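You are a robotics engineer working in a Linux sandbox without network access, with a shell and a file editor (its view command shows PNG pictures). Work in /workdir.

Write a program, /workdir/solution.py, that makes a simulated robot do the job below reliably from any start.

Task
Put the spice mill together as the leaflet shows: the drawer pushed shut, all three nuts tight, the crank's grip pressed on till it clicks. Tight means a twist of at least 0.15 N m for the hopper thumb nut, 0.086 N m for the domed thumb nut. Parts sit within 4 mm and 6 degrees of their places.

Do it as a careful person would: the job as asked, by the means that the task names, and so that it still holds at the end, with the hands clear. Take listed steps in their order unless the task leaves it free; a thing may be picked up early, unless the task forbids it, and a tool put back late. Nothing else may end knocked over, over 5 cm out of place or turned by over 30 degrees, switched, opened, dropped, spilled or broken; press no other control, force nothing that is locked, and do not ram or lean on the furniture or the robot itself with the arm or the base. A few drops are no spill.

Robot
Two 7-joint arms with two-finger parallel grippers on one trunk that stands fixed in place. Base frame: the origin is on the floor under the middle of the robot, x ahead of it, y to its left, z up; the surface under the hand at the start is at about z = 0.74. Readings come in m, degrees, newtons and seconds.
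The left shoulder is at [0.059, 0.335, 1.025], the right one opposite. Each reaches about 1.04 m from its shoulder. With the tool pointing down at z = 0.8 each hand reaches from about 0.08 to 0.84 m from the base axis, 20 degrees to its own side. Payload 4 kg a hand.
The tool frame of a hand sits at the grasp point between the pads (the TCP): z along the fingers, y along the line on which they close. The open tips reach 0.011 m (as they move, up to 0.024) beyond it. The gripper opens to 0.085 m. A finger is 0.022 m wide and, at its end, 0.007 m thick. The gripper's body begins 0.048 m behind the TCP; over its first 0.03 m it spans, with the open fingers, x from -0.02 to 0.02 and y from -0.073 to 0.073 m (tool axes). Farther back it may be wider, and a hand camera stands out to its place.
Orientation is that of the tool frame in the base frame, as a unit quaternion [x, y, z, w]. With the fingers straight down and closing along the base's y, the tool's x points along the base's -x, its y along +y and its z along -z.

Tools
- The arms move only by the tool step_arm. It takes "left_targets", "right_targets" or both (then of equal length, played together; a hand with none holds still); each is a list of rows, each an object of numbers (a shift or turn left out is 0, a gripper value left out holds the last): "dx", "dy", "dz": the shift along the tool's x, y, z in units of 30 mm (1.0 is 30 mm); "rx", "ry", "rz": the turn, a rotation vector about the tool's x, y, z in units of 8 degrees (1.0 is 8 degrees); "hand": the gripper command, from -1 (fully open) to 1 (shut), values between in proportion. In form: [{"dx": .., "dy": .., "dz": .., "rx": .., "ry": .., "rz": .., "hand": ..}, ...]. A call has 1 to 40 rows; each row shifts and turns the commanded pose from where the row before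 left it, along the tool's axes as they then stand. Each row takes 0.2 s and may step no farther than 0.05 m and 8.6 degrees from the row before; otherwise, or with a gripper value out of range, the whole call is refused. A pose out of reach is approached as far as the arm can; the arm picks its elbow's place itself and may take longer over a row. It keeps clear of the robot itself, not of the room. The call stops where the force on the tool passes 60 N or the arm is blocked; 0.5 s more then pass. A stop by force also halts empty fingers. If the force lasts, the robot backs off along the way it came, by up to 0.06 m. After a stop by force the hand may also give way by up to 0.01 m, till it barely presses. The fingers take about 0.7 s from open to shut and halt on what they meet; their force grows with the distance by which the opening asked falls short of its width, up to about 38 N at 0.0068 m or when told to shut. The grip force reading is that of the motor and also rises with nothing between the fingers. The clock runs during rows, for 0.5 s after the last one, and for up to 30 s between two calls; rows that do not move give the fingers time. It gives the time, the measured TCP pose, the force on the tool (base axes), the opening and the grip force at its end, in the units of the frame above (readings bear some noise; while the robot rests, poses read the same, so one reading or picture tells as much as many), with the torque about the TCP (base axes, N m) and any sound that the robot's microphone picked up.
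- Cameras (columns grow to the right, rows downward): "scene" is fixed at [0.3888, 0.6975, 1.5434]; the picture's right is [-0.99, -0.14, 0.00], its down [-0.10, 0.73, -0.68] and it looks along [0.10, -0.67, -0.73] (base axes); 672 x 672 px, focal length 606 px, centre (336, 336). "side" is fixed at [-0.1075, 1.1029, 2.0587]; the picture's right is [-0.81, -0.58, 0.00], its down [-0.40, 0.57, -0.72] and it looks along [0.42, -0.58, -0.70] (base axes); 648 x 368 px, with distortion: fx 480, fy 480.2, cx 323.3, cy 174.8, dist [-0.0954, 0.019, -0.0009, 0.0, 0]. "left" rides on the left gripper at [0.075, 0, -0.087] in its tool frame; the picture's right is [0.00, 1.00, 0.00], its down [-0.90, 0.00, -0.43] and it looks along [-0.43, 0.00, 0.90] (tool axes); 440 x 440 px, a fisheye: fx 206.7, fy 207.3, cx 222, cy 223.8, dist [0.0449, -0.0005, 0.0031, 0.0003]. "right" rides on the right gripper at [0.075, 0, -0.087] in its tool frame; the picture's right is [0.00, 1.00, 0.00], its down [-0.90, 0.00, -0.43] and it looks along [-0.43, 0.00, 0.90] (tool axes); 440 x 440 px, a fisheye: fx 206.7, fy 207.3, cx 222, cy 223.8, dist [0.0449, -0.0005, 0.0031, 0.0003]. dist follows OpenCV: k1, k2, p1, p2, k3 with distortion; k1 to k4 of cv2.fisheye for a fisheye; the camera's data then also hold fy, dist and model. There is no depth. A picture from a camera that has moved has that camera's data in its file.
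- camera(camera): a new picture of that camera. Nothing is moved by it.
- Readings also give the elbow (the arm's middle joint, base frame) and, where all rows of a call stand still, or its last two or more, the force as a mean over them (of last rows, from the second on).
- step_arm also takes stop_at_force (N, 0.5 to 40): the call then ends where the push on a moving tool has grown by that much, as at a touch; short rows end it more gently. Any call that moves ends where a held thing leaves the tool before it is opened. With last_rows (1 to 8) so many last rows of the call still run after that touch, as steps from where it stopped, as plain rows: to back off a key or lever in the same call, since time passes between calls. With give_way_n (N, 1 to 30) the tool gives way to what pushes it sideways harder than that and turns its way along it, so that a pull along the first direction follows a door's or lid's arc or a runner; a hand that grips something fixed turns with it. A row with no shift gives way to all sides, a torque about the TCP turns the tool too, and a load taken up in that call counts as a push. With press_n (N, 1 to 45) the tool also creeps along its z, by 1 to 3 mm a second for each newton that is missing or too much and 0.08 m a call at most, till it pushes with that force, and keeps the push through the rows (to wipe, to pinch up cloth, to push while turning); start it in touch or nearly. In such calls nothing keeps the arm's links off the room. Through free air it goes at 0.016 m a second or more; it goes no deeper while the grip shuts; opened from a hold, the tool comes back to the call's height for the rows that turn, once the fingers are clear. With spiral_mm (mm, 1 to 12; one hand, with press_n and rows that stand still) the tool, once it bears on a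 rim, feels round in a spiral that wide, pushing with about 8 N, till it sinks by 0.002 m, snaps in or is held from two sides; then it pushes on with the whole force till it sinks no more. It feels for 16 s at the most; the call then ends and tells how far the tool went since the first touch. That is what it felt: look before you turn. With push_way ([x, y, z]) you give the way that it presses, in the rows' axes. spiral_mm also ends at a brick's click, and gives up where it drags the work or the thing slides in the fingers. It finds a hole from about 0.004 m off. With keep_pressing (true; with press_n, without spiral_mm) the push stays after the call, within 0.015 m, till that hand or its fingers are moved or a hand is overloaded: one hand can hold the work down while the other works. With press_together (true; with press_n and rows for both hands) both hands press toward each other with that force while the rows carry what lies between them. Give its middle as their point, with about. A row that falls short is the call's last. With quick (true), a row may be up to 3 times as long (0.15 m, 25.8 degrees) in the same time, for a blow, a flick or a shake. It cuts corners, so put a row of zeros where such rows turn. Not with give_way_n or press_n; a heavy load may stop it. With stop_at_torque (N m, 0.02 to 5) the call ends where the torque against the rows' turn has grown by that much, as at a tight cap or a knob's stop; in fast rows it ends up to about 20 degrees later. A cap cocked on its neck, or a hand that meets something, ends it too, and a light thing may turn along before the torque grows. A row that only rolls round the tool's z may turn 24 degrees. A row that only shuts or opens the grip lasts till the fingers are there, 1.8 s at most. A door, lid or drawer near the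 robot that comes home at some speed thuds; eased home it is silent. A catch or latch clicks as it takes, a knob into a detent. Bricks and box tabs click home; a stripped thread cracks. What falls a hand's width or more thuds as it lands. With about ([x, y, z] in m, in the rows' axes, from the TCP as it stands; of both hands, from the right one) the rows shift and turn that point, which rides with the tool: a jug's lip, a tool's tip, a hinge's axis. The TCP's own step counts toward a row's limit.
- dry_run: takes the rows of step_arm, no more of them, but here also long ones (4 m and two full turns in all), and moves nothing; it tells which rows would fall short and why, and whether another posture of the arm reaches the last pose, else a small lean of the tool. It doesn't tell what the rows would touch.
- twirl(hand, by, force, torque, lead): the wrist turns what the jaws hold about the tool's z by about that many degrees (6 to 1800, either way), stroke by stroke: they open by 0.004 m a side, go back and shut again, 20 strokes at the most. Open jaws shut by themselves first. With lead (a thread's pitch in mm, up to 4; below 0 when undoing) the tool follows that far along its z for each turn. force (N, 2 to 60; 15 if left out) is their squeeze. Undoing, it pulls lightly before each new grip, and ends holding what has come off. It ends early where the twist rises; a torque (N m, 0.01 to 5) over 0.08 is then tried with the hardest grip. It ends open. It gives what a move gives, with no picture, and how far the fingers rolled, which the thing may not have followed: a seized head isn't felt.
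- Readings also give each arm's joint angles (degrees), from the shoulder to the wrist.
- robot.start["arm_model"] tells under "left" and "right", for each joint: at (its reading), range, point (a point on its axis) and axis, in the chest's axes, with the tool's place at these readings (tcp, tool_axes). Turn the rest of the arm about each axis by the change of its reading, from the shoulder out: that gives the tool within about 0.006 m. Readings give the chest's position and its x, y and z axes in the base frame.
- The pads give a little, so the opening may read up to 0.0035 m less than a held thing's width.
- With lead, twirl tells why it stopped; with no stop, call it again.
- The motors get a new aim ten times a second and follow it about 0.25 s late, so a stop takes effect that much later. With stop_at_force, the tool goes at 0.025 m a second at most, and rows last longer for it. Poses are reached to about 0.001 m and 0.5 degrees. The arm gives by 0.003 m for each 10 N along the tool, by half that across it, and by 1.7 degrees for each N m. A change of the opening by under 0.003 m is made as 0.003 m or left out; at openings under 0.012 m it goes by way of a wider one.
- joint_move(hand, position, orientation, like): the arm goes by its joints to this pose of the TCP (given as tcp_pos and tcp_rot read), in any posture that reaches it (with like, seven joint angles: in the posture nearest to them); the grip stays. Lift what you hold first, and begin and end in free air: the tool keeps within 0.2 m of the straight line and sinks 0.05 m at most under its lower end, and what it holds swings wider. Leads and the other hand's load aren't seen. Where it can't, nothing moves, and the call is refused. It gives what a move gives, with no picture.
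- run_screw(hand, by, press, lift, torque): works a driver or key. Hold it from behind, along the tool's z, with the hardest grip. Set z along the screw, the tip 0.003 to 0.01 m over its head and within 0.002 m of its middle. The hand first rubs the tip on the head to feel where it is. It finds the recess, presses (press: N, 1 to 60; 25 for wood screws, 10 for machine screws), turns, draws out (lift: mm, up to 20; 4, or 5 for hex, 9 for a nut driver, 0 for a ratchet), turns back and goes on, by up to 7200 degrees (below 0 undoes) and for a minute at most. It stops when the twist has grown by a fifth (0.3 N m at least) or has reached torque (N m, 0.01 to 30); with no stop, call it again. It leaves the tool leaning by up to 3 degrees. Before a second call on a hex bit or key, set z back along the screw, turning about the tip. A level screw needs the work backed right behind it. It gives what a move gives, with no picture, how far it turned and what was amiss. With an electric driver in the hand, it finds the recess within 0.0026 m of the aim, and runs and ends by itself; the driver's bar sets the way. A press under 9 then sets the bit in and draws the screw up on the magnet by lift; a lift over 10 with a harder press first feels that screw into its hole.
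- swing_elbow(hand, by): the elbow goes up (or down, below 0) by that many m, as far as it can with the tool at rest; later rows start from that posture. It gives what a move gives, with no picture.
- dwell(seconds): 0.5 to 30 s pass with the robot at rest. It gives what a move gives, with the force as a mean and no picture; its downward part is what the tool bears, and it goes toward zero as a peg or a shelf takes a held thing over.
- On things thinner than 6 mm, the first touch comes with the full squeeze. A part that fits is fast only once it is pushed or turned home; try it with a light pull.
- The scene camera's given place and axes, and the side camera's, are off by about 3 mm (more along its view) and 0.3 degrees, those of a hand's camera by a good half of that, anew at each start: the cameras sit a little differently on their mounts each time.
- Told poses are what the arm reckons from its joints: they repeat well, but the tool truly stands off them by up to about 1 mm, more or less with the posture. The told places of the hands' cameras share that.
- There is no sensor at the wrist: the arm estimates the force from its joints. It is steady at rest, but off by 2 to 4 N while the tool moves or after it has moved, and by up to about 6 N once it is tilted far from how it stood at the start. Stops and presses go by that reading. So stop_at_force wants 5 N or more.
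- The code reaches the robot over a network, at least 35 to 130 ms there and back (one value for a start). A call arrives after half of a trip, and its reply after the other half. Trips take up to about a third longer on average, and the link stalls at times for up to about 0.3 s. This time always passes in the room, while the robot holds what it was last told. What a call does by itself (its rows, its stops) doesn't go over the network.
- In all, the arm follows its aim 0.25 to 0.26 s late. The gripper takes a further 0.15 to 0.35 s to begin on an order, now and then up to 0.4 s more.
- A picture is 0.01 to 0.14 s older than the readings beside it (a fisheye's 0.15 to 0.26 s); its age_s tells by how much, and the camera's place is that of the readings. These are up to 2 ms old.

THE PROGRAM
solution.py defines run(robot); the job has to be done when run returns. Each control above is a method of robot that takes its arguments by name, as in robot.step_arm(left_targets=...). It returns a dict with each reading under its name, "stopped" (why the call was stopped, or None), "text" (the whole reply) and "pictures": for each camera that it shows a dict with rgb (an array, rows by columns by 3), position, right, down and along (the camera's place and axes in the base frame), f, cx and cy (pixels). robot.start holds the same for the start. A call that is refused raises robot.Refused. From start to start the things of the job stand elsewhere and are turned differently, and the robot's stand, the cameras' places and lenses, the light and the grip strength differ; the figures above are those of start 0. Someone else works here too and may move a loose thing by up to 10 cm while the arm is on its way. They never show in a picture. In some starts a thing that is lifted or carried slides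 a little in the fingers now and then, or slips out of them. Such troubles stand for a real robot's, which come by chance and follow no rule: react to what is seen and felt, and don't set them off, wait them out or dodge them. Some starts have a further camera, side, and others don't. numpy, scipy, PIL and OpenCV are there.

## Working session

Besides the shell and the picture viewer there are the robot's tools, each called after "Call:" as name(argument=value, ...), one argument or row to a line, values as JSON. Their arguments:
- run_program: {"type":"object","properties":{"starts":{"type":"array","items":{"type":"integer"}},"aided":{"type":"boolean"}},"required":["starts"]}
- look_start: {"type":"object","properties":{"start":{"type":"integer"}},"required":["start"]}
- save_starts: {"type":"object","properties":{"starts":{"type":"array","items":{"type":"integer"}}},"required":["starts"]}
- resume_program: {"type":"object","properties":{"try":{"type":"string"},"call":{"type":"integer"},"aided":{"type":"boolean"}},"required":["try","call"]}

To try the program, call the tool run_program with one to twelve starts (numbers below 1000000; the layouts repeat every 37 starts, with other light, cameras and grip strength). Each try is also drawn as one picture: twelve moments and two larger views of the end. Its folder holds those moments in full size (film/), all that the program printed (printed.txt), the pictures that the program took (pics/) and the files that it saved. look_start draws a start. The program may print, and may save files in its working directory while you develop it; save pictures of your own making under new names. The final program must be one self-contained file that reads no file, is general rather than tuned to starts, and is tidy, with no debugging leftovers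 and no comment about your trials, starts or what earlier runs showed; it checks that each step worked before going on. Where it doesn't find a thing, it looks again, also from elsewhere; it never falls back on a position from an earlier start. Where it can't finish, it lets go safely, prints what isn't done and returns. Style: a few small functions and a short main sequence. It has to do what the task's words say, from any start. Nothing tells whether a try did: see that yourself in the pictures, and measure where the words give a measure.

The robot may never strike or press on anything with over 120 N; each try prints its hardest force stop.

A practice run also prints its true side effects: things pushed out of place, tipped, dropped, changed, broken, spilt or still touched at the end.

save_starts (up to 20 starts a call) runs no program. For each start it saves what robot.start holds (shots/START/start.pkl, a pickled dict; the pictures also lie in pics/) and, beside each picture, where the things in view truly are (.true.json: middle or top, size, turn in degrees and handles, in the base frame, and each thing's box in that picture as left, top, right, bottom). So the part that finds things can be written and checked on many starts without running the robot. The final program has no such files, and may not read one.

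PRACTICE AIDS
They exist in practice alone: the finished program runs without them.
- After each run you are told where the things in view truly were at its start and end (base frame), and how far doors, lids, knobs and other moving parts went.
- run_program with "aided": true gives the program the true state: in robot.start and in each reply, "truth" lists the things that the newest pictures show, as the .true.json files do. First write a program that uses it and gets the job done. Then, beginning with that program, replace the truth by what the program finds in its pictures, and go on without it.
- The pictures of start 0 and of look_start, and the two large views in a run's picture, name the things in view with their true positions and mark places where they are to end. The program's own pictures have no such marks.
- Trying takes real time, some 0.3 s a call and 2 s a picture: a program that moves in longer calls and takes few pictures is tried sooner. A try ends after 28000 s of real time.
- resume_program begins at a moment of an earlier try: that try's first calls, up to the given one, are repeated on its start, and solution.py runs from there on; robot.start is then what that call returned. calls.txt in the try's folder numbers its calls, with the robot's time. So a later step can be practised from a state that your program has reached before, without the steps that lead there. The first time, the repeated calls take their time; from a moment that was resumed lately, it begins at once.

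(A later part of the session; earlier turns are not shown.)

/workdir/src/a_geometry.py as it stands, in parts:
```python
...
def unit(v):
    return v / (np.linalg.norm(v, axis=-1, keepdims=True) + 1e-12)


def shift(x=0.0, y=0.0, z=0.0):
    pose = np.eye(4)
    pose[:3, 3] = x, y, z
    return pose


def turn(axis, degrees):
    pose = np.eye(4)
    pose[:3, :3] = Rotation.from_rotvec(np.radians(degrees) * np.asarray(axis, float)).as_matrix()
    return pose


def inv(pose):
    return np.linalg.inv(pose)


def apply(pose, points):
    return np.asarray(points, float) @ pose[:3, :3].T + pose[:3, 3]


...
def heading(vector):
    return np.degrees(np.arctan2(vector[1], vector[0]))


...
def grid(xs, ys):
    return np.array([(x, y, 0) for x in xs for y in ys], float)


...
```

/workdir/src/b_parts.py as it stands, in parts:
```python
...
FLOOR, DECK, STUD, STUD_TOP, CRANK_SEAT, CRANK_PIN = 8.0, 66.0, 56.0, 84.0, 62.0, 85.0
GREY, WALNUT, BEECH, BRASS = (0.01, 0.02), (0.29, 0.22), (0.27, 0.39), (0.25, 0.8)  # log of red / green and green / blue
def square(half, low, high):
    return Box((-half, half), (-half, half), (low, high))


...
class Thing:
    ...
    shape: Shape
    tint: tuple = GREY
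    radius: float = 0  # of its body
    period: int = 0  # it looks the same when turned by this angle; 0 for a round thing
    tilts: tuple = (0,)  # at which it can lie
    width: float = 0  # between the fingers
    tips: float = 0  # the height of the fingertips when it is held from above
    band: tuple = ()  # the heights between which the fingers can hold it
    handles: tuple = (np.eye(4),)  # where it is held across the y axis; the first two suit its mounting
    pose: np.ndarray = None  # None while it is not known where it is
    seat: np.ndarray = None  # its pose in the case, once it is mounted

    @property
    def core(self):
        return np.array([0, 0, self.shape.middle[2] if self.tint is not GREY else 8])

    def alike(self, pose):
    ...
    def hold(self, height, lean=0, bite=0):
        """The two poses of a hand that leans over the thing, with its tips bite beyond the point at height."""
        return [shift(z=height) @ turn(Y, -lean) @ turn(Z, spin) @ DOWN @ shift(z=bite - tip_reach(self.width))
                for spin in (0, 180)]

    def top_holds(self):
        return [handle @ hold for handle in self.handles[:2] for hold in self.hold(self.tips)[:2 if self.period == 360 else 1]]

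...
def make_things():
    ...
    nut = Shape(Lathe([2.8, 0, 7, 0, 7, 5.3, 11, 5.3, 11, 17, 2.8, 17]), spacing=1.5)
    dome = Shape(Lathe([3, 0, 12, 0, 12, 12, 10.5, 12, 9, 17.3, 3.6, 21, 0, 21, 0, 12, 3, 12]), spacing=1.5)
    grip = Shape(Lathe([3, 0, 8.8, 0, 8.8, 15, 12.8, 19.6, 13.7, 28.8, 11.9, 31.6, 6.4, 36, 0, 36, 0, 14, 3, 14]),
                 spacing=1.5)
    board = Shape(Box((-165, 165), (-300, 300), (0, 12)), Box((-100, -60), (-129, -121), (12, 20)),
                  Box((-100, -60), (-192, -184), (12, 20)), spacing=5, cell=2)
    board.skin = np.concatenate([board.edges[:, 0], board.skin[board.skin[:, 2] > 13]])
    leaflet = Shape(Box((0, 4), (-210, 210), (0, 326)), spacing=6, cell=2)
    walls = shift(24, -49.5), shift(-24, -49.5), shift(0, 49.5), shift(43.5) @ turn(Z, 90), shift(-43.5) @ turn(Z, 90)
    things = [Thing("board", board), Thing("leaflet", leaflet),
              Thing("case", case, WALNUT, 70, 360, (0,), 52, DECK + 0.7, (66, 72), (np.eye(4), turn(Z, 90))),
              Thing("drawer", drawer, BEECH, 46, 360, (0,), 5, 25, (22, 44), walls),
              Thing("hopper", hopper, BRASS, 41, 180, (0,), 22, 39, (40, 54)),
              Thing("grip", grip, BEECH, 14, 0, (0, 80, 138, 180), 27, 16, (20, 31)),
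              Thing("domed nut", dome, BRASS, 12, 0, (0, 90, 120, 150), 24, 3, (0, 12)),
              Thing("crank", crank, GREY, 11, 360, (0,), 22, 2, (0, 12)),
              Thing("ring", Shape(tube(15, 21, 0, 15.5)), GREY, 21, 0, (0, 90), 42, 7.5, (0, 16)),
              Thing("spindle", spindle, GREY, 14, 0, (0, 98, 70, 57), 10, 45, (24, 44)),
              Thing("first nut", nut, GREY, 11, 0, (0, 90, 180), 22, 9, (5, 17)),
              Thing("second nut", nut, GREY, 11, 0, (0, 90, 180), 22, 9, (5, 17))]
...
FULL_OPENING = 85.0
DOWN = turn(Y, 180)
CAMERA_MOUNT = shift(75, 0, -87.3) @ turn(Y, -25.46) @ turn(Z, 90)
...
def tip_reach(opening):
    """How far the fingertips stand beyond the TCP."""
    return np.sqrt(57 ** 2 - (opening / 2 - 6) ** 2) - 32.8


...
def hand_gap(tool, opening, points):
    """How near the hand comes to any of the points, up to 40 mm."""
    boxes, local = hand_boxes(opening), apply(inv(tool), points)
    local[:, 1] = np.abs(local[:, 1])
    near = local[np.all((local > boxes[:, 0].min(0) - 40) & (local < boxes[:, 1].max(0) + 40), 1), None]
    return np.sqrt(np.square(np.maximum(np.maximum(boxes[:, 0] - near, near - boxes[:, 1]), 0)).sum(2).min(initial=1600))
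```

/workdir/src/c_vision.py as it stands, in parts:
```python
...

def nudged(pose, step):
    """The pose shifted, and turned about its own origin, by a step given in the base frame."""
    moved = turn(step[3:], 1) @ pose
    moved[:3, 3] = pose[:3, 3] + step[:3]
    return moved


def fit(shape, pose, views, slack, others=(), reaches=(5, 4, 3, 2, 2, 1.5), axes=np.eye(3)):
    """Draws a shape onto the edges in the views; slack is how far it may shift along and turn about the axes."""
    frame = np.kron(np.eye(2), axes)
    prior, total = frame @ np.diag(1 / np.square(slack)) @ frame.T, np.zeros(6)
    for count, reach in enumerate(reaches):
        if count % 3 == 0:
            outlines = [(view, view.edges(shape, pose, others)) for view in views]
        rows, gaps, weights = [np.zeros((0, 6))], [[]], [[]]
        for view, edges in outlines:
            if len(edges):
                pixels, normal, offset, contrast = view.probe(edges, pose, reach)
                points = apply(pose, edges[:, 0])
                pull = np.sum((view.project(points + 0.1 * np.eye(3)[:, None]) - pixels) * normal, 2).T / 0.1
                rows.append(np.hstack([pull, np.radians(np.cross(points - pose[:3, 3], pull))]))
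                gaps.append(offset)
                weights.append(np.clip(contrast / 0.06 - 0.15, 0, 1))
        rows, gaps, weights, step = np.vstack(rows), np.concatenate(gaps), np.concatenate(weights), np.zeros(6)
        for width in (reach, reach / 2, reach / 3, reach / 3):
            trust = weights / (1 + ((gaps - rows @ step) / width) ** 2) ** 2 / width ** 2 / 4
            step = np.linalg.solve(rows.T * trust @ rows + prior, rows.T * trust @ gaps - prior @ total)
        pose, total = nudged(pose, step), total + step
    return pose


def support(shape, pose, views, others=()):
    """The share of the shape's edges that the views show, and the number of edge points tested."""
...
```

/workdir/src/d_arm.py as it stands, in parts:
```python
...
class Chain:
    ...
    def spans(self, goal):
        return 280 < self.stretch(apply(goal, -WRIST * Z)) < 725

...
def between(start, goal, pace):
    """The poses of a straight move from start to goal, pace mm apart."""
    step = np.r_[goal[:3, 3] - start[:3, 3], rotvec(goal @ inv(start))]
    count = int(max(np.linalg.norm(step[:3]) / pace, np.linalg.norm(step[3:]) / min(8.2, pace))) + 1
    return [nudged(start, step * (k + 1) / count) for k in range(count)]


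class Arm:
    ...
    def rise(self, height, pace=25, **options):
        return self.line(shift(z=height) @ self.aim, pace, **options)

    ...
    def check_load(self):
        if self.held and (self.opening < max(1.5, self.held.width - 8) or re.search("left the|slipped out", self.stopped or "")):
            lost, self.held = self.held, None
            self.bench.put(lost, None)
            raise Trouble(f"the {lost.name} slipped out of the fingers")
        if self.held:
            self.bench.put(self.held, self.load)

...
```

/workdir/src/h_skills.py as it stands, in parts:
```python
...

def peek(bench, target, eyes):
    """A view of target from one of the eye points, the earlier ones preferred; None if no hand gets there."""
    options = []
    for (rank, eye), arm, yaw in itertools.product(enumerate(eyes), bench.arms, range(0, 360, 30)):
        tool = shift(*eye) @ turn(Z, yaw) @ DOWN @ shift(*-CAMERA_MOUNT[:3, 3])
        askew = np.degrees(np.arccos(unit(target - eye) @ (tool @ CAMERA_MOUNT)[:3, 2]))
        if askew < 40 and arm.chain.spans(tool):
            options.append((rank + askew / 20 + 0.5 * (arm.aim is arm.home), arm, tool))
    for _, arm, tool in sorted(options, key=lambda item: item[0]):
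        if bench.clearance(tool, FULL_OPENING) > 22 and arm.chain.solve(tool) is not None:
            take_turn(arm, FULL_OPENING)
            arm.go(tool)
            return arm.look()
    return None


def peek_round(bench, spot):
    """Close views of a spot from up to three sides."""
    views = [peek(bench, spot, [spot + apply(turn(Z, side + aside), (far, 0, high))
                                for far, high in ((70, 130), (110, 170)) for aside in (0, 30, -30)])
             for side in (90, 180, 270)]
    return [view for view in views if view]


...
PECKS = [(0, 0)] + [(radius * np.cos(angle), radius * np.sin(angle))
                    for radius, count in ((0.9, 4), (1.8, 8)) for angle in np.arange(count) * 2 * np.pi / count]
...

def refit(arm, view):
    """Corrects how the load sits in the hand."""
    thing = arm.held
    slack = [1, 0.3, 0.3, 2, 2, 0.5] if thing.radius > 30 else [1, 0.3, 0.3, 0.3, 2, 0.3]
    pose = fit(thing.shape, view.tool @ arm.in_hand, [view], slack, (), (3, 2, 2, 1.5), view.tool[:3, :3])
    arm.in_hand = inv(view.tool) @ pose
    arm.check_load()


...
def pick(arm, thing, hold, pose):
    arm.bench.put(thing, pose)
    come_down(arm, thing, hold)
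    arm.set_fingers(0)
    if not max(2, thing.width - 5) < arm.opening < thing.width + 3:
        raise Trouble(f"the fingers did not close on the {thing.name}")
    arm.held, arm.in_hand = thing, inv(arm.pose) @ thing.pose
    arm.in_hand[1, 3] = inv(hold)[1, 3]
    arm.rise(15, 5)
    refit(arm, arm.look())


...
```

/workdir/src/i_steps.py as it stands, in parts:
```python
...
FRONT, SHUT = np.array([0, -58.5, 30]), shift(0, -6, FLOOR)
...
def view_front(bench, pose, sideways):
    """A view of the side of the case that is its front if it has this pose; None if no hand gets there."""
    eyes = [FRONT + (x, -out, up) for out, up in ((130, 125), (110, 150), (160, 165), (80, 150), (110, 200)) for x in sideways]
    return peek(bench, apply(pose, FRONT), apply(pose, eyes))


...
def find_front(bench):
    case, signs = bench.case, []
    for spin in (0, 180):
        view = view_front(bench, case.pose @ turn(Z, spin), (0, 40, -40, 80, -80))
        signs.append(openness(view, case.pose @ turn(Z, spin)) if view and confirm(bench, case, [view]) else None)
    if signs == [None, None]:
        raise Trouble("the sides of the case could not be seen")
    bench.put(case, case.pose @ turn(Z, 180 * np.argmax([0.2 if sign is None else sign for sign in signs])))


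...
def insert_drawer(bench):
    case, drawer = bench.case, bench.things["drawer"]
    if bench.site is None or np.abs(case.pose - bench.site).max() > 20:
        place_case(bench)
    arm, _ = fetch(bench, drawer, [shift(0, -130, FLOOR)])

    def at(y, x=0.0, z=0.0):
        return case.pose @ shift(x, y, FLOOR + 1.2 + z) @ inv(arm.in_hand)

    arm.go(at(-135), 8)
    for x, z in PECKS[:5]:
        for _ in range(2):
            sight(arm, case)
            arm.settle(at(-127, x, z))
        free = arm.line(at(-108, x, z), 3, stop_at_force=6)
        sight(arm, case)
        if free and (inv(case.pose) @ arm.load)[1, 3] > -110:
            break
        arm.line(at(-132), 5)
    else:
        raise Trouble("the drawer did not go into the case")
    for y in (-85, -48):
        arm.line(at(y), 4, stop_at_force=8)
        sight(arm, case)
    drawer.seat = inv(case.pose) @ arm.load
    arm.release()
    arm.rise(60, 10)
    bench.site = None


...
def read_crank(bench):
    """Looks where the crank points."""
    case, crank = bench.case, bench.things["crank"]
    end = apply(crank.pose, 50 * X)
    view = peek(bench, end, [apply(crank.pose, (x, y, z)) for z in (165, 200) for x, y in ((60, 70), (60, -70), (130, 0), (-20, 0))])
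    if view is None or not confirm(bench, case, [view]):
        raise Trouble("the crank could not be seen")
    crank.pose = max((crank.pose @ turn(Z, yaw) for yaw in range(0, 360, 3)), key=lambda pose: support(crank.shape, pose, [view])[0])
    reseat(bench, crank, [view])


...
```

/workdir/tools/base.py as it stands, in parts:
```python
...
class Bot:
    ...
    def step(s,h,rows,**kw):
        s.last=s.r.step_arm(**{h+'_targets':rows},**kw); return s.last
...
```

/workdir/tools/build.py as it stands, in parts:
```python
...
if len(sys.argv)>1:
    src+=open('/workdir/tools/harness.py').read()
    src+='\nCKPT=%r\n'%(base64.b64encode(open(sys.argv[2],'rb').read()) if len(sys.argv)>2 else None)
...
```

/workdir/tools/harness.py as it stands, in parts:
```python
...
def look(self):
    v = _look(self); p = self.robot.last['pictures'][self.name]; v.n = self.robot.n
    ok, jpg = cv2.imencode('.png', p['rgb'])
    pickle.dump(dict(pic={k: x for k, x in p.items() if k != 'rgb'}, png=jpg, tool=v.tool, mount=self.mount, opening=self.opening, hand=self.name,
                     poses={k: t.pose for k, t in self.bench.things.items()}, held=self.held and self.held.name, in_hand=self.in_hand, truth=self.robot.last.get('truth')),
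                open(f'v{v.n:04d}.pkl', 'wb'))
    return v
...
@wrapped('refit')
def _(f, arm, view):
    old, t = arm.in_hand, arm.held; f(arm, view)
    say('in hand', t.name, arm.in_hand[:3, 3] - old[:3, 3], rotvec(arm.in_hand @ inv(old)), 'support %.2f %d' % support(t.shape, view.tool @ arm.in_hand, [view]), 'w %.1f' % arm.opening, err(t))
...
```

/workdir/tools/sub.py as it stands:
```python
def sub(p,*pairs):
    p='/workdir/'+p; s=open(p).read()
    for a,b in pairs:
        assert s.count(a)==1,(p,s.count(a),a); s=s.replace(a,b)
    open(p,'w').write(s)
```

```bash
cd /workdir; cat > /tmp/e.py <<'EOF'
from sub import sub
sub('src/c_vision.py',
('''def nudged(pose, step):
    """The pose shifted, and turned about its own origin, by a step given in the base frame."""
    moved = turn(step[3:], 1) @ pose
    moved[:3, 3] = pose[:3, 3] + step[:3]
    return moved


def fit(shape, pose, views, slack, others=(), reaches=(5, 4, 3, 2, 2, 1.5), axes=np.eye(3)):
    """Draws a shape onto the edges in the views; slack is how far it may shift along and turn about the axes."""
    frame = np.kron(np.eye(2), axes)
    prior, total = frame @ np.diag(1 / np.square(slack)) @ frame.T, np.zeros(6)
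''','''def nudged(pose, step, pivot):
    """The pose turned about pivot and shifted, by a step given in the base frame."""
    return shift(*pivot + step[:3]) @ turn(step[3:], 1) @ shift(*-pivot) @ pose


def fit(shape, pose, views, slack, others=(), reaches=(5, 4, 3, 2, 2, 1.5), frame=None):
    """Draws a shape onto the edges in the views; slack is how far it may shift along and turn about the frame's axes."""
    frame = shift(*pose[:3, 3]) if frame is None else frame
    axes, pivot = np.kron(np.eye(2), frame[:3, :3]), frame[:3, 3]
    prior, total = axes @ np.diag(1 / np.square(slack)) @ axes.T, np.zeros(6)
'''),
('np.cross(points - pose[:3, 3], pull)','np.cross(points - pivot, pull)'),
('pose, total = nudged(pose, step), total + step','pose, pivot, total = nudged(pose, step, pivot), pivot + step[:3], total + step'))
sub('src/d_arm.py',('nudged(start, step * (k + 1) / count)','nudged(start, step * (k + 1) / count, start[:3, 3])'))
sub('src/b_parts.py',
('walls = shift(24, -49.5), shift(-24, -49.5), shift(0, 49.5)','walls = shift(0, -49.5), shift(0, 49.5)'),
('(0,), 5, 25, (22, 44), walls)','(0,), 5, 34, (22, 44), walls)'),
('(0,), 52, DECK + 0.7, (66, 72), (np.eye(4), turn(Z, 90)))','(0,), 52, DECK + 0.7, (66, 72), (np.eye(4), turn(Z, 90)))'),
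('''# where it is held across the y axis; the first two suit its mounting''','''# where it is held across the y axis; the first suits its mounting'''),
('''        return [handle @ hold for handle in self.handles[:2] for hold in self.hold(self.tips)[:2 if self.period == 360 else 1]]''',
'''        handles = self.handles[:None if self.tint is WALNUT else 1]
        return [handle @ hold for handle in handles for hold in self.hold(self.tips)[:2 if self.period == 360 else 1]]'''))
sub('src/h_skills.py',
('''def peek(bench, target, eyes):
    """A view of target from one of the eye points, the earlier ones preferred; None if no hand gets there."""
    options = []
    for (rank, eye), arm, yaw in itertools.product(enumerate(eyes), bench.arms, range(0, 360, 30)):
        tool = shift(*eye) @ turn(Z, yaw) @ DOWN @ shift(*-CAMERA_MOUNT[:3, 3])
        askew = np.degrees(np.arccos(unit(target - eye) @ (tool @ CAMERA_MOUNT)[:3, 2]))
        if askew < 40 and arm.chain.spans(tool):
            options.append((rank + askew / 20 + 0.5 * (arm.aim is arm.home), arm, tool))
''','''def peek(bench, points, eyes):
    """A view of the points, past the fingers, from one of the eyes, the earlier ones preferred; or None."""
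    options = []
    for (rank, eye), lean, yaw in itertools.product(enumerate(eyes), (0, 20, 40), range(0, 360, 30)):
        rays = unit(points - eye)
        tool = shift(*eye) @ turn(unit(np.cross(rays.mean(0), Z)), lean) @ turn(Z, yaw) @ DOWN @ shift(*-CAMERA_MOUNT[:3, 3])
        askew = np.degrees(np.arccos(rays @ (tool @ CAMERA_MOUNT)[:3, 2])).max()
        if askew < 48 and hand_gap(tool, FULL_OPENING, np.concatenate([eye + far * rays for far in range(50, 141, 6)])) > 3:
            options += [(rank + (askew + lean) / 25 + 0.5 * (arm.aim is arm.home), arm, tool)
                        for arm in bench.arms if arm.chain.spans(tool)]
'''),
('''    views = [peek(bench, spot, [spot + apply(turn(Z, side + aside), (far, 0, high))
                                for far, high in ((70, 130), (110, 170)) for aside in (0, 30, -30)])
             for side in (90, 180, 270)]''',
'''    points = spot + grid(*[(-20, 0, 20)] * 2)
    views = [peek(bench, points, [spot + apply(turn(Z, side + aside), (far, 0, high))
                                  for far, high in ((70, 130), (110, 170)) for aside in (0, 30, -30)])
             for side in (90, 180, 270)]'''),
('''def refit(arm, view):
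    """Corrects how the load sits in the hand."""
    thing = arm.held
    slack = [1, 0.3, 0.3, 2, 2, 0.5] if thing.radius > 30 else [1, 0.3, 0.3, 0.3, 2, 0.3]
    pose = fit(thing.shape, view.tool @ arm.in_hand, [view], slack, (), (3, 2, 2, 1.5), view.tool[:3, :3])
    arm.in_hand = inv(view.tool) @ pose
    arm.check_load()
''','''def refit(arm, view, lifted=True):
    """Corrects how the load sits in the hand; once lifted it can only sink, and swing about the line between the pads."""
    thing, before = arm.held, view.tool @ arm.in_hand
    pads = shift(*apply(view.tool, (tip_reach(arm.opening) - 6) * Z)) @ turn(Z, heading(view.tool[:3, 1]) - 90)
    lever = apply(inv(pads) @ before, thing.shape.middle)[0]
    slack = [0.1, 0.01, 2, 0.01, 0.2 + abs(lever) / 10, 0.01] if lifted else [1, 0.2, 0.01, 0.01, 0.01, 0.01]
    slips = [(0, 0), *itertools.product((2, 5), {0, np.clip(round(lever / 20), -1, 1) * 5})][:None if lifted else 1]
    poses = [fit(thing.shape, pads @ shift(z=-sink) @ turn(Y, swing) @ inv(pads) @ before, [view], slack, (), (3, 2, 2, 1.5), pads)
             for sink, swing in slips]
    arm.in_hand = inv(view.tool) @ max(poses, key=lambda pose: support(thing.shape, pose, [view])[0] + 0.05 * (pose is poses[0]))
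    arm.check_load()
'''),
('''    arm.rise(15, 5)
    refit(arm, arm.look())
''','''    refit(arm, arm.look(), lifted=False)
    arm.rise(15, 5)
    refit(arm, arm.look())
'''))
sub('src/i_steps.py',
('''    return peek(bench, apply(pose, FRONT), apply(pose, eyes))''',
'''    return peek(bench, apply(pose, [FRONT + (x, -5, -5) for x in range(-54, 55, 9)]), apply(pose, eyes))'''),
('FLOOR + 1.2 + z','FLOOR + 2.2 + z'),
('for x, z in PECKS[:5]:','for x, z in ((0, 0), (0, 2), (1.2, 0.5), (-1.2, 0.5), (0, -1.5), (0, 4)):'),
('''    end = apply(crank.pose, 50 * X)
    view = peek(bench, end, [''','''    view = peek(bench, apply(crank.pose, grid(range(0, 100, 12), (-10, 10))), ['''),
('[0.2 if sign is None','[0.3 if sign is None'))
sub('tools/harness.py',
('''def _(f, arm, view):
    old, t = arm.in_hand, arm.held; f(arm, view)''','''def _(f, arm, view, **k):
    old, t = arm.in_hand, arm.held; f(arm, view, **k)'''))
EOF
PYTHONPATH=tools python3 /tmp/e.py; cat exp/full.py; cat b; ./b full; ls runs | tail -12; cat tools/dev.py
```

```text
def main(bench, left):
    steps(bench, left); attempt(ROBOT, bench, stand_clear)
#!/bin/bash
cd /workdir; python3 tools/build.py exp/$1.py $2
1722 lines
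026_start45
026_start46
026_start47
026_start48
027_start0
027_start1
027_start2
027_start27
027_start3
027_start30
027_start35
027_start4
import sys,pickle,glob,os,time,json
sys.path.insert(0,'/workdir/tools')
from mont import mont
from truth import things
DBG=[]
for f in sorted(glob.glob('/workdir/src/?_*.py')): exec(compile(open(f).read(),f,'exec'))
np.set_printoptions(precision=2,suppress=True,linewidth=200)
def rundir(run): return run if run.startswith('/') else sorted(glob.glob(f'/workdir/runs/*{run}'))[-1]
def vload(run,n,mount=None):
    d=pickle.load(open(n if isinstance(n,str) else f'{rundir(run)}/v{n:04d}.pkl','rb')); p=dict(d['pic'],rgb=cv2.imdecode(d['png'],1))
    v=View(p,d['tool']@(d['mount'] if mount is None else mount),d['tool'],d['opening']); v.raw=p['rgb']; v.d=d; return v
def vlist(run): return [int(os.path.basename(f)[1:5]) for f in sorted(glob.glob(rundir(run)+'/v0*.pkl')+glob.glob(rundir(run)+'/v1*.pkl'))]
def overlay(v,items,half=None,size=480,gamma=0.7,centre=None,label=None):
    pts=[v.project(apply(p,v.edges(s,p,[(s2,p2) for s2,p2 in items if p2 is not p])[:,0])) for s,p in items]
    a=np.vstack(pts+[np.zeros((0,2))]); c=((a.min(0)+a.max(0))/2 if len(a) else np.array([220,220])) if centre is None else np.array(centre)
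    half=half or ((a.max(0)-a.min(0)).max()/2+6 if len(a) else 220); z=size/2/half
    M=np.array([[-z,0,size/2+z*c[0]],[0,-z,size/2+z*c[1]]])
    im=cv2.warpAffine((255*(v.raw[:,:,::-1]/255.)**gamma).astype(np.uint8),M,(size,size),flags=cv2.INTER_CUBIC)
    for u in a@M[:,:2].T+M[:,2]: cv2.circle(im,(int(round(u[0]*8)),int(round(u[1]*8))),7,(0,0,255),-1,cv2.LINE_AA,3)
    if label is not None: cv2.putText(im,str(label),(4,16),0,0.5,(0,255,255),1)
    return im
def save(I,cols=3,out='/tmp/a.png'): mont(I,out=out,z=1,cols=cols,flip=False)
def rect(v,T,ur,vr,z=5,grid=10,gamma=0.6):
    a=np.arange(ur[0],ur[1],1/z); b=np.arange(vr[1],vr[0],-1/z)
    uv=v.project(apply(T,np.stack(np.broadcast_arrays(a[None],b[:,None],0),-1))).astype(np.float32)
    im=cv2.remap(v.raw[:,:,::-1].copy(),uv[...,0],uv[...,1],cv2.INTER_CUBIC)
    im=(255*(im/255.)**gamma).astype(np.uint8); g=im.copy()
    for x in np.arange(np.ceil(ur[0]/grid),ur[1]/grid):
        i=int(round((x*grid-ur[0])*z)); cv2.line(g,(i,0),(i,len(b)),(255,255,0),1); cv2.putText(im,str(int(x*grid)),(i-8,10),0,0.35,(0,0,255),1)
    for x in np.arange(np.ceil(vr[0]/grid),vr[1]/grid):
        i=int(round((vr[1]-x*grid)*z)); cv2.line(g,(0,i),(len(a),i),(255,255,0),1); cv2.putText(im,str(int(x*grid)),(0,i+3),0,0.35,(0,0,255),1)
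    return cv2.addWeighted(im,0.85,g,0.15,0)
def facing(v,p):
    d=v.eye-p; return shift(*p)@turn(Z,heading(d)+90)@turn(X,90)
def P(pose):
    return 'None' if pose is None else f'{pose[:3,3]} yaw {heading(pose[:3,0]):.1f} tilt {tilt_of(pose):.1f}' + (f' to {heading(pose[:3,2]):.0f}' if tilt_of(pose) > 0.3 else '')
def tpose(v,name,T=make_things()):
    N={'case':'mill case','drawer':'mill drawer','ring':'grinding ring','spindle':'mill spindle','hopper':'hopper','crank':'mill crank','first nut':'hopper thumb nut','second nut':'hopper thumb nut','domed nut':'domed thumb nut','grip':'crank grip'}
    m=[x for x in v.d['truth'] if x['name']==N[name]]; b=v.d['poses'][name]
    if not m: return None
    x=min(m,key=lambda x:0 if b is None else np.linalg.norm(np.array(x['centre'])*1000-b[:3,3]))
    return shift(*np.array(x['centre'])*1000)@turn(Z,x['yaw'])@shift(*-T[name].shape.middle)
def logged(run,pat): return re.findall(r'\[(\d+) \d+s\] '+pat,open(rundir(run)+'/log.txt').read())
```

Call:
run_program(
  starts=[27,35,30,1,2,4,3,5],
  aided=true,
)

```text
start 27: the program ran to its end; ended at 2309 s after 1382 calls; force stops 0; side effects: none; picture: runs/028_start27/film.png
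truly, at the start (base frame, m): mill case middle [0.523, -0.019, 0.794], turned -91.0 degrees; mill drawer middle [0.498, 0.271, 0.774], turned -177.0 degrees; grinding ring middle [0.625, 0.145, 0.76], turned -179.0 degrees; mill spindle middle [0.509, 0.113, 0.795], turned -50.0 degrees; hopper middle [0.576, -0.21, 0.779], turned -91.0 degrees; mill crank middle [0.407, -0.185, 0.77], turned -91.0 degrees; hopper thumb nut middle [0.681, -0.225, 0.748], turned -2.0 degrees; hopper thumb nut middle [0.651, -0.107, 0.76], turned 159.0 degrees; domed thumb nut middle [0.344, -0.267, 0.762], turned -105.0 degrees; crank grip middle [0.47, -0.133, 0.765], turned -21.0 degrees; grey work board middle [0.488, -0.019, 0.75], turned -91.0 degrees; leaflet middle [0.811, 0.095, 0.873], turned -90.0 degrees
truly, at the end (base frame, m): mill case middle [0.526, -0.02, 0.794], turned -91.0 degrees; mill drawer middle [0.512, -0.02, 0.782], turned -91.0 degrees; grinding ring middle [0.526, -0.02, 0.826], turned 164.0 degrees; mill spindle middle [0.526, -0.02, 0.861], turned -64.0 degrees; hopper middle [0.526, -0.02, 0.845], turned -47.0 degrees; mill crank middle [0.549, -0.056, 0.89], turned -57.0 degrees; hopper thumb nut middle [0.472, 0.036, 0.831], turned 24.0 degrees; hopper thumb nut middle [0.579, -0.077, 0.831], turned 166.0 degrees; domed thumb nut middle [0.526, -0.02, 0.902], turned -154.0 degrees; crank grip middle [0.47, -0.131, 0.764], turned 14.0 degrees

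start 35: the program ran to its end; ended at 1411 s after 585 calls; force stops 0; side effects: none; picture: runs/028_start35/film.png
truly, at the start (base frame, m): mill case middle [0.474, -0.006, 0.794], turned -87.0 degrees; mill drawer middle [0.344, 0.167, 0.774], turned 33.0 degrees; grinding ring middle [0.54, 0.309, 0.756], turned 105.0 degrees; mill spindle middle [0.476, 0.134, 0.795], turned 99.0 degrees; hopper middle [0.54, -0.193, 0.779], turned -87.0 degrees; mill crank middle [0.369, -0.18, 0.77], turned -87.0 degrees; hopper thumb nut middle [0.324, -0.225, 0.76], turned 41.0 degrees; hopper thumb nut middle [0.38, -0.353, 0.748], turned -160.0 degrees; domed thumb nut middle [0.441, -0.297, 0.762], turned 103.0 degrees; crank grip middle [0.626, -0.031, 0.752], turned 12.0 degrees; leaflet middle [0.766, -0.142, 0.873], turned -87.0 degrees; grey work board middle [0.439, -0.008, 0.75], turned -87.0 degrees
truly, at the end (base frame, m): mill case middle [0.477, -0.006, 0.794], turned -87.0 degrees; mill drawer middle [0.463, -0.007, 0.782], turned -87.0 degrees; grinding ring middle [0.477, -0.007, 0.826], turned -44.0 degrees; mill spindle middle [0.477, -0.006, 0.862], turned 42.0 degrees; hopper middle [0.477, -0.006, 0.845], turned -42.0 degrees; mill crank middle [0.506, 0.027, 0.888], turned 48.0 degrees; hopper thumb nut middle [0.535, -0.058, 0.831], turned 19.0 degrees; hopper thumb nut middle [0.419, 0.046, 0.831], turned -147.0 degrees; domed thumb nut middle [0.479, -0.004, 0.903], turned 42.0 degrees; crank grip middle [0.536, 0.059, 0.901], turned -139.0 degrees

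start 30: the program ran to its end; ended at 1653 s after 771 calls; force stops 0; side effects: none; picture: runs/028_start30/film.png
truly, at the start (base frame, m): mill case middle [0.563, 0.018, 0.794], turned -106.0 degrees; mill drawer middle [0.346, 0.154, 0.774], turned -49.0 degrees; grinding ring middle [0.524, 0.248, 0.76], turned -69.0 degrees; mill spindle middle [0.599, 0.212, 0.795], turned 151.0 degrees; hopper middle [0.541, -0.212, 0.779], turned -89.0 degrees; mill crank middle [0.351, -0.151, 0.77], turned -92.0 degrees; hopper thumb nut middle [0.461, -0.148, 0.76], turned -94.0 degrees; hopper thumb nut middle [0.38, -0.374, 0.748], turned -146.0 degrees; domed thumb nut middle [0.438, 0.033, 0.762], turned 158.0 degrees; crank grip middle [0.249, -0.351, 0.752], turned -24.0 degrees; grey work board middle [0.437, 0.013, 0.75], turned -92.0 degrees; leaflet middle [0.792, -0.122, 0.873], turned -91.0 degrees
truly, at the end (base frame, m): mill case middle [0.542, 0.047, 0.794], turned -162.0 degrees; mill drawer middle [0.538, 0.06, 0.782], turned -162.0 degrees; grinding ring middle [0.542, 0.047, 0.826], turned -95.0 degrees; mill spindle middle [0.542, 0.048, 0.862], turned 58.0 degrees; hopper middle [0.542, 0.047, 0.845], turned -117.0 degrees; mill crank middle [0.561, 0.086, 0.889], turned 64.0 degrees; hopper thumb nut middle [0.506, -0.023, 0.831], turned -112.0 degrees; hopper thumb nut middle [0.578, 0.116, 0.831], turned -132.0 degrees; domed thumb nut middle [0.543, 0.049, 0.903], turned -155.0 degrees; crank grip middle [0.58, 0.125, 0.903], turned -108.0 degrees

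start 1: the program ran to its end; ended at 1503 s after 670 calls; force stops 0; side effects: none; picture: runs/028_start1/film.png
truly, at the start (base frame, m): mill case middle [0.56, 0.15, 0.794], turned -90.0 degrees; mill drawer middle [0.481, 0.351, 0.774], turned 67.0 degrees; grinding ring middle [0.699, 0.374, 0.756], turned -16.0 degrees; mill spindle middle [0.431, 0.211, 0.795], turned -176.0 degrees; hopper middle [0.59, -0.054, 0.779], turned -99.0 degrees; mill crank middle [0.447, -0.018, 0.77], turned -90.0 degrees; hopper thumb nut middle [0.744, 0.114, 0.748], turned 89.0 degrees; hopper thumb nut middle [0.486, 0.003, 0.76], turned -37.0 degrees; domed thumb nut middle [0.49, -0.094, 0.762], turned -168.0 degrees; crank grip middle [0.442, -0.228, 0.753], turned -140.0 degrees; grey work board middle [0.525, 0.149, 0.75], turned -90.0 degrees
truly, at the end (base frame, m): mill case middle [0.497, 0.121, 0.794], turned -90.0 degrees; mill drawer middle [0.483, 0.121, 0.782], turned -91.0 degrees; grinding ring middle [0.497, 0.121, 0.826], turned -107.0 degrees; mill spindle middle [0.498, 0.121, 0.862], turned -126.0 degrees; hopper middle [0.498, 0.121, 0.845], turned -45.0 degrees; mill crank middle [0.52, 0.159, 0.888], turned 60.0 degrees; hopper thumb nut middle [0.443, 0.177, 0.831], turned 55.0 degrees; hopper thumb nut middle [0.552, 0.066, 0.831], turned -28.0 degrees; domed thumb nut middle [0.499, 0.124, 0.903], turned 144.0 degrees; crank grip middle [0.541, 0.197, 0.901], turned 5.0 degrees; impeller middle [0.529, -0.645, 0.758], turned -90.0 degrees; grey work board middle [0.525, 0.149, 0.75], turned -90.0 degrees; impeller thumb nut middle [0.629, -0.59, 0.754], turned -90.0 degrees

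start 2: the program ran to its end; ended at 1930 s after 1003 calls; force stops 0; side effects: none; picture: runs/028_start2/film.png
truly, at the start (base frame, m): mill case middle [0.578, 0.143, 0.794], turned -90.0 degrees; mill drawer middle [0.402, 0.262, 0.774], turned -39.0 degrees; grinding ring middle [0.605, 0.023, 0.76], turned -108.0 degrees; mill spindle middle [0.753, 0.208, 0.775], turned -163.0 degrees; hopper middle [0.611, -0.089, 0.779], turned -8.0 degrees; mill crank middle [0.464, -0.024, 0.77], turned -90.0 degrees; hopper thumb nut middle [0.576, 0.264, 0.76], turned 4.0 degrees; hopper thumb nut middle [0.405, -0.147, 0.76], turned -83.0 degrees; domed thumb nut middle [0.473, -0.255, 0.75], turned -168.0 degrees; crank grip middle [0.56, -0.259, 0.753], turned 102.0 degrees; grey work board middle [0.543, 0.143, 0.75], turned -90.0 degrees
truly, at the end (base frame, m): mill case middle [0.5, 0.114, 0.794], turned -89.0 degrees; mill drawer middle [0.486, 0.114, 0.782], turned -89.0 degrees; grinding ring middle [0.5, 0.113, 0.826], turned -109.0 degrees; mill spindle middle [0.501, 0.114, 0.862], turned 57.0 degrees; hopper middle [0.501, 0.113, 0.845], turned -44.0 degrees; mill crank middle [0.52, 0.152, 0.889], turned 63.0 degrees; hopper thumb nut middle [0.556, 0.059, 0.831], turned -32.0 degrees; hopper thumb nut middle [0.444, 0.168, 0.831], turned -67.0 degrees; domed thumb nut middle [0.501, 0.115, 0.903], turned 145.0 degrees; crank grip middle [0.54, 0.191, 0.902], turned -18.0 degrees; impeller middle [0.529, -0.695, 0.758], turned -90.0 degrees

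start 4: the program ran to its end; ended at 979 s after 581 calls; force stops 0; side effects: none; picture: runs/028_start4/film.png
truly, at the start (base frame, m): mill case middle [0.559, 0.001, 0.794], turned -91.0 degrees; mill drawer middle [0.525, 0.182, 0.774], turned -14.0 degrees; grinding ring middle [0.529, -0.114, 0.76], turned -1.0 degrees; mill spindle middle [0.65, 0.214, 0.795], turned -106.0 degrees; hopper middle [0.552, -0.32, 0.776], turned -32.0 degrees; mill crank middle [0.441, -0.164, 0.77], turned -91.0 degrees; hopper thumb nut middle [0.427, -0.286, 0.76], turned -27.0 degrees; hopper thumb nut middle [0.741, 0.029, 0.748], turned -111.0 degrees; domed thumb nut middle [0.373, -0.157, 0.762], turned 140.0 degrees; crank grip middle [0.676, -0.011, 0.764], turned 15.0 degrees; grey work board middle [0.524, 0.001, 0.75], turned -91.0 degrees
truly, at the end (base frame, m): mill case middle [0.554, 0.009, 0.794], turned -93.0 degrees; mill drawer middle [0.54, 0.009, 0.782], turned -93.0 degrees; grinding ring middle [0.555, 0.008, 0.826], turned -35.0 degrees; mill spindle middle [0.554, 0.009, 0.861], turned -134.0 degrees; hopper middle [0.554, 0.009, 0.845], turned 131.0 degrees; mill crank middle [0.441, -0.164, 0.77], turned -91.0 degrees; hopper thumb nut middle [0.606, -0.049, 0.831], turned -37.0 degrees; hopper thumb nut middle [0.705, 0.011, 0.748], turned 52.0 degrees; domed thumb nut middle [0.373, -0.157, 0.762], turned 140.0 degrees; crank grip middle [0.676, -0.011, 0.764], turned 15.0 degrees

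start 3: the program ran to its end; ended at 1519 s after 670 calls; force stops 0; side effects: none; picture: runs/028_start3/film.png
truly, at the start (base frame, m): mill case middle [0.514, -0.008, 0.794], turned -22.0 degrees; mill drawer middle [0.466, 0.163, 0.774], turned -102.0 degrees; grinding ring middle [0.781, 0.219, 0.754], turned 158.0 degrees; mill spindle middle [0.688, 0.036, 0.795], turned -145.0 degrees; hopper middle [0.746, -0.092, 0.779], turned -102.0 degrees; mill crank middle [0.512, -0.179, 0.77], turned -91.0 degrees; hopper thumb nut middle [0.43, -0.179, 0.76], turned -97.0 degrees; hopper thumb nut middle [0.782, -0.228, 0.748], turned 108.0 degrees; domed thumb nut middle [0.563, -0.372, 0.75], turned 18.0 degrees; crank grip middle [0.43, -0.13, 0.765], turned -169.0 degrees; grey work board middle [0.594, -0.014, 0.75], turned -91.0 degrees
truly, at the end (base frame, m): mill case middle [0.506, 0.004, 0.794], turned -61.0 degrees; mill drawer middle [0.494, -0.003, 0.782], turned -61.0 degrees; grinding ring middle [0.507, 0.004, 0.826], turned 59.0 degrees; mill spindle middle [0.506, 0.005, 0.862], turned 159.0 degrees; hopper middle [0.506, 0.004, 0.845], turned 164.0 degrees; mill crank middle [0.517, 0.046, 0.889], turned 76.0 degrees; hopper thumb nut middle [0.581, -0.018, 0.831], turned -108.0 degrees; hopper thumb nut middle [0.431, 0.025, 0.831], turned 145.0 degrees; domed thumb nut middle [0.507, 0.006, 0.903], turned -25.0 degrees; crank grip middle [0.528, 0.088, 0.903], turned 20.0 degrees

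start 5: the program ran to its end; ended at 1600 s after 714 calls; force stops 0; side effects: none; picture: runs/028_start5/film.png
truly, at the start (base frame, m): mill case middle [0.681, 0.06, 0.794], turned 171.0 degrees; mill drawer middle [0.416, 0.027, 0.774], turned 171.0 degrees; grinding ring middle [0.477, 0.213, 0.76], turned -86.0 degrees; mill spindle middle [0.64, 0.376, 0.749], turned -172.0 degrees; hopper middle [0.485, -0.345, 0.774], turned 99.0 degrees; mill crank middle [0.489, -0.159, 0.77], turned -90.0 degrees; hopper thumb nut middle [0.644, -0.249, 0.76], turned 115.0 degrees; hopper thumb nut middle [0.681, -0.201, 0.76], turned 166.0 degrees; domed thumb nut middle [0.617, -0.188, 0.762], turned 164.0 degrees; crank grip middle [0.528, -0.099, 0.765], turned -169.0 degrees; grey work board middle [0.569, 0.007, 0.75], turned -90.0 degrees
truly, at the end (base frame, m): mill case middle [0.579, -0.013, 0.794], turned -143.0 degrees; mill drawer middle [0.57, -0.002, 0.782], turned -143.0 degrees; grinding ring middle [0.579, -0.012, 0.826], turned -109.0 degrees; mill spindle middle [0.58, -0.012, 0.861], turned -102.0 degrees; hopper middle [0.579, -0.013, 0.845], turned -98.0 degrees; mill crank middle [0.584, 0.03, 0.89], turned 85.0 degrees; hopper thumb nut middle [0.59, 0.064, 0.831], turned 114.0 degrees; hopper thumb nut middle [0.568, -0.091, 0.831], turned 137.0 degrees; domed thumb nut middle [0.58, -0.012, 0.902], turned 91.0 degrees; crank grip middle [0.458, 0.083, 0.764], turned 77.0 degrees
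```

```bash
cd /workdir; for s in 27 35 30 1 2 4 3 5; do echo "== $s"; grep -E "TROUBLE|GAVE|CRASH|FAILED" runs/028_start$s/log.txt | cut -c1-200 | head -12; done
```

```text
== 27
[398 921s] TROUBLE the crank did not go down on its seat ['fit_crank', 'mount', 'lower']
[538 1080s] TROUBLE the crank did not go down on its seat ['fit_crank', 'mount', 'lower']
[678 1242s] TROUBLE the crank did not go down on its seat ['fit_crank', 'mount', 'lower']
[818 1397s] TROUBLE the crank did not go down on its seat ['fit_crank', 'mount', 'lower']
[958 1552s] TROUBLE the crank did not go down on its seat ['fit_crank', 'mount', 'lower']
[1131 1980s] TROUBLE there is no way to take hold of the grip ['fit_grip', 'mount', 'fetch', 'set_aside', 'plan_move']
[1180 2042s] TROUBLE there is no way to take hold of the grip ['fit_grip', 'mount', 'fetch', 'set_aside', 'plan_move']
[1229 2102s] TROUBLE there is no way to take hold of the grip ['fit_grip', 'mount', 'fetch', 'set_aside', 'plan_move']
[1278 2163s] TROUBLE there is no way to take hold of the grip ['fit_grip', 'mount', 'fetch', 'set_aside', 'plan_move']
[1327 2226s] TROUBLE there is no way to take hold of the grip ['fit_grip', 'mount', 'fetch', 'set_aside', 'plan_move']
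[1376 2290s] TROUBLE there is no way to take hold of the grip ['fit_grip', 'mount', 'fetch', 'set_aside', 'plan_move']
[1376 2290s] GAVE UP press the grip on
== 35
== 30
[311 654s] confirm case 0.33 moved [0. 0. 0.] 0.0 err [-11.1   4.6   0.4] tilt 0 dyaw 9.6 FAILED
[311 654s] TROUBLE the case is not where it was ['fit_nut', 'mount', 'lower', 'sight']
[363 714s] confirm case 0.42 moved [0. 0. 0.] 0.0 err [-11.1   4.6   0.4] tilt 0 dyaw 9.6 FAILED
[499 1078s] TROUBLE the crank did not go down on its seat ['fit_crank', 'mount', 'lower']
== 1
[428 955s] TROUBLE the crank did not go down on its seat ['fit_crank', 'mount', 'lower']
== 2
[451 966s] TROUBLE the crank slipped out of the fingers ['fit_crank', 'mount', 'fetch', 'pick', 'rise', 'line', 'follow', 'check_load']
[523 1061s] TROUBLE the crank slipped out of the fingers ['fit_crank', 'mount', 'lower', 'go', 'follow', 'check_load']
[669 1261s] TROUBLE the crank slipped out of the fingers ['fit_crank', 'mount', 'lower', 'go', 'follow', 'check_load']
[867 1749s] TROUBLE the grip slipped out of the fingers ['fit_grip', 'mount', 'fetch', 'set_aside', 'put_down', 'go', 'follow', 'check_load']
== 4
[359 722s] TROUBLE the second nut slipped out of the fingers ['fit_nut', 'mount', 'fetch', 'set_aside', 'put_down', 'go', 'follow', 'check_load']
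[399 766s] TROUBLE there is no way to take hold of the second nut ['fit_nut', 'mount', 'fetch', 'set_aside', 'plan_move']
[443 820s] TROUBLE there is no way to take hold of the second nut ['fit_nut', 'mount', 'fetch', 'set_aside', 'plan_move']
[487 869s] TROUBLE there is no way to take hold of the second nut ['fit_nut', 'mount', 'fetch', 'set_aside', 'plan_move']
[531 918s] TROUBLE there is no way to take hold of the second nut ['fit_nut', 'mount', 'fetch', 'set_aside', 'plan_move']
[575 967s] TROUBLE there is no way to take hold of the second nut ['fit_nut', 'mount', 'fetch', 'set_aside', 'plan_move']
[575 967s] GAVE UP tighten the second hopper nut
== 3
[157 244s] TROUBLE the ring slipped out of the fingers ['mount', 'fetch', 'set_aside', 'put_down', 'go', 'follow', 'check_load']
== 5
[512 1090s] TROUBLE the crank did not go down on its seat ['fit_crank', 'mount', 'lower']
[684 1544s] TROUBLE it found no way there; nothing moved ['fit_grip', 'mount', 'fetch', 'set_aside', 'put_down', 'go', 'settle', '_answer']
[687 1548s] TROUBLE it found no way there; nothing moved ['let_go', 'put_down', 'go', 'settle', '_answer']
[690 1552s] TROUBLE it found no way there; nothing moved ['let_go', 'put_down', 'go', 'settle', '_answer']
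[693 1555s] TROUBLE it found no way there; nothing moved ['let_go', 'put_down', 'go', 'settle', '_answer']
[696 1559s] TROUBLE it found no way there; nothing moved ['let_go', 'put_down', 'go', 'settle', '_answer']
[699 1562s] TROUBLE it found no way there; nothing moved ['let_go', 'put_down', 'go', 'settle', '_answer']
[699 1562s] GAVE UP press the grip on
```

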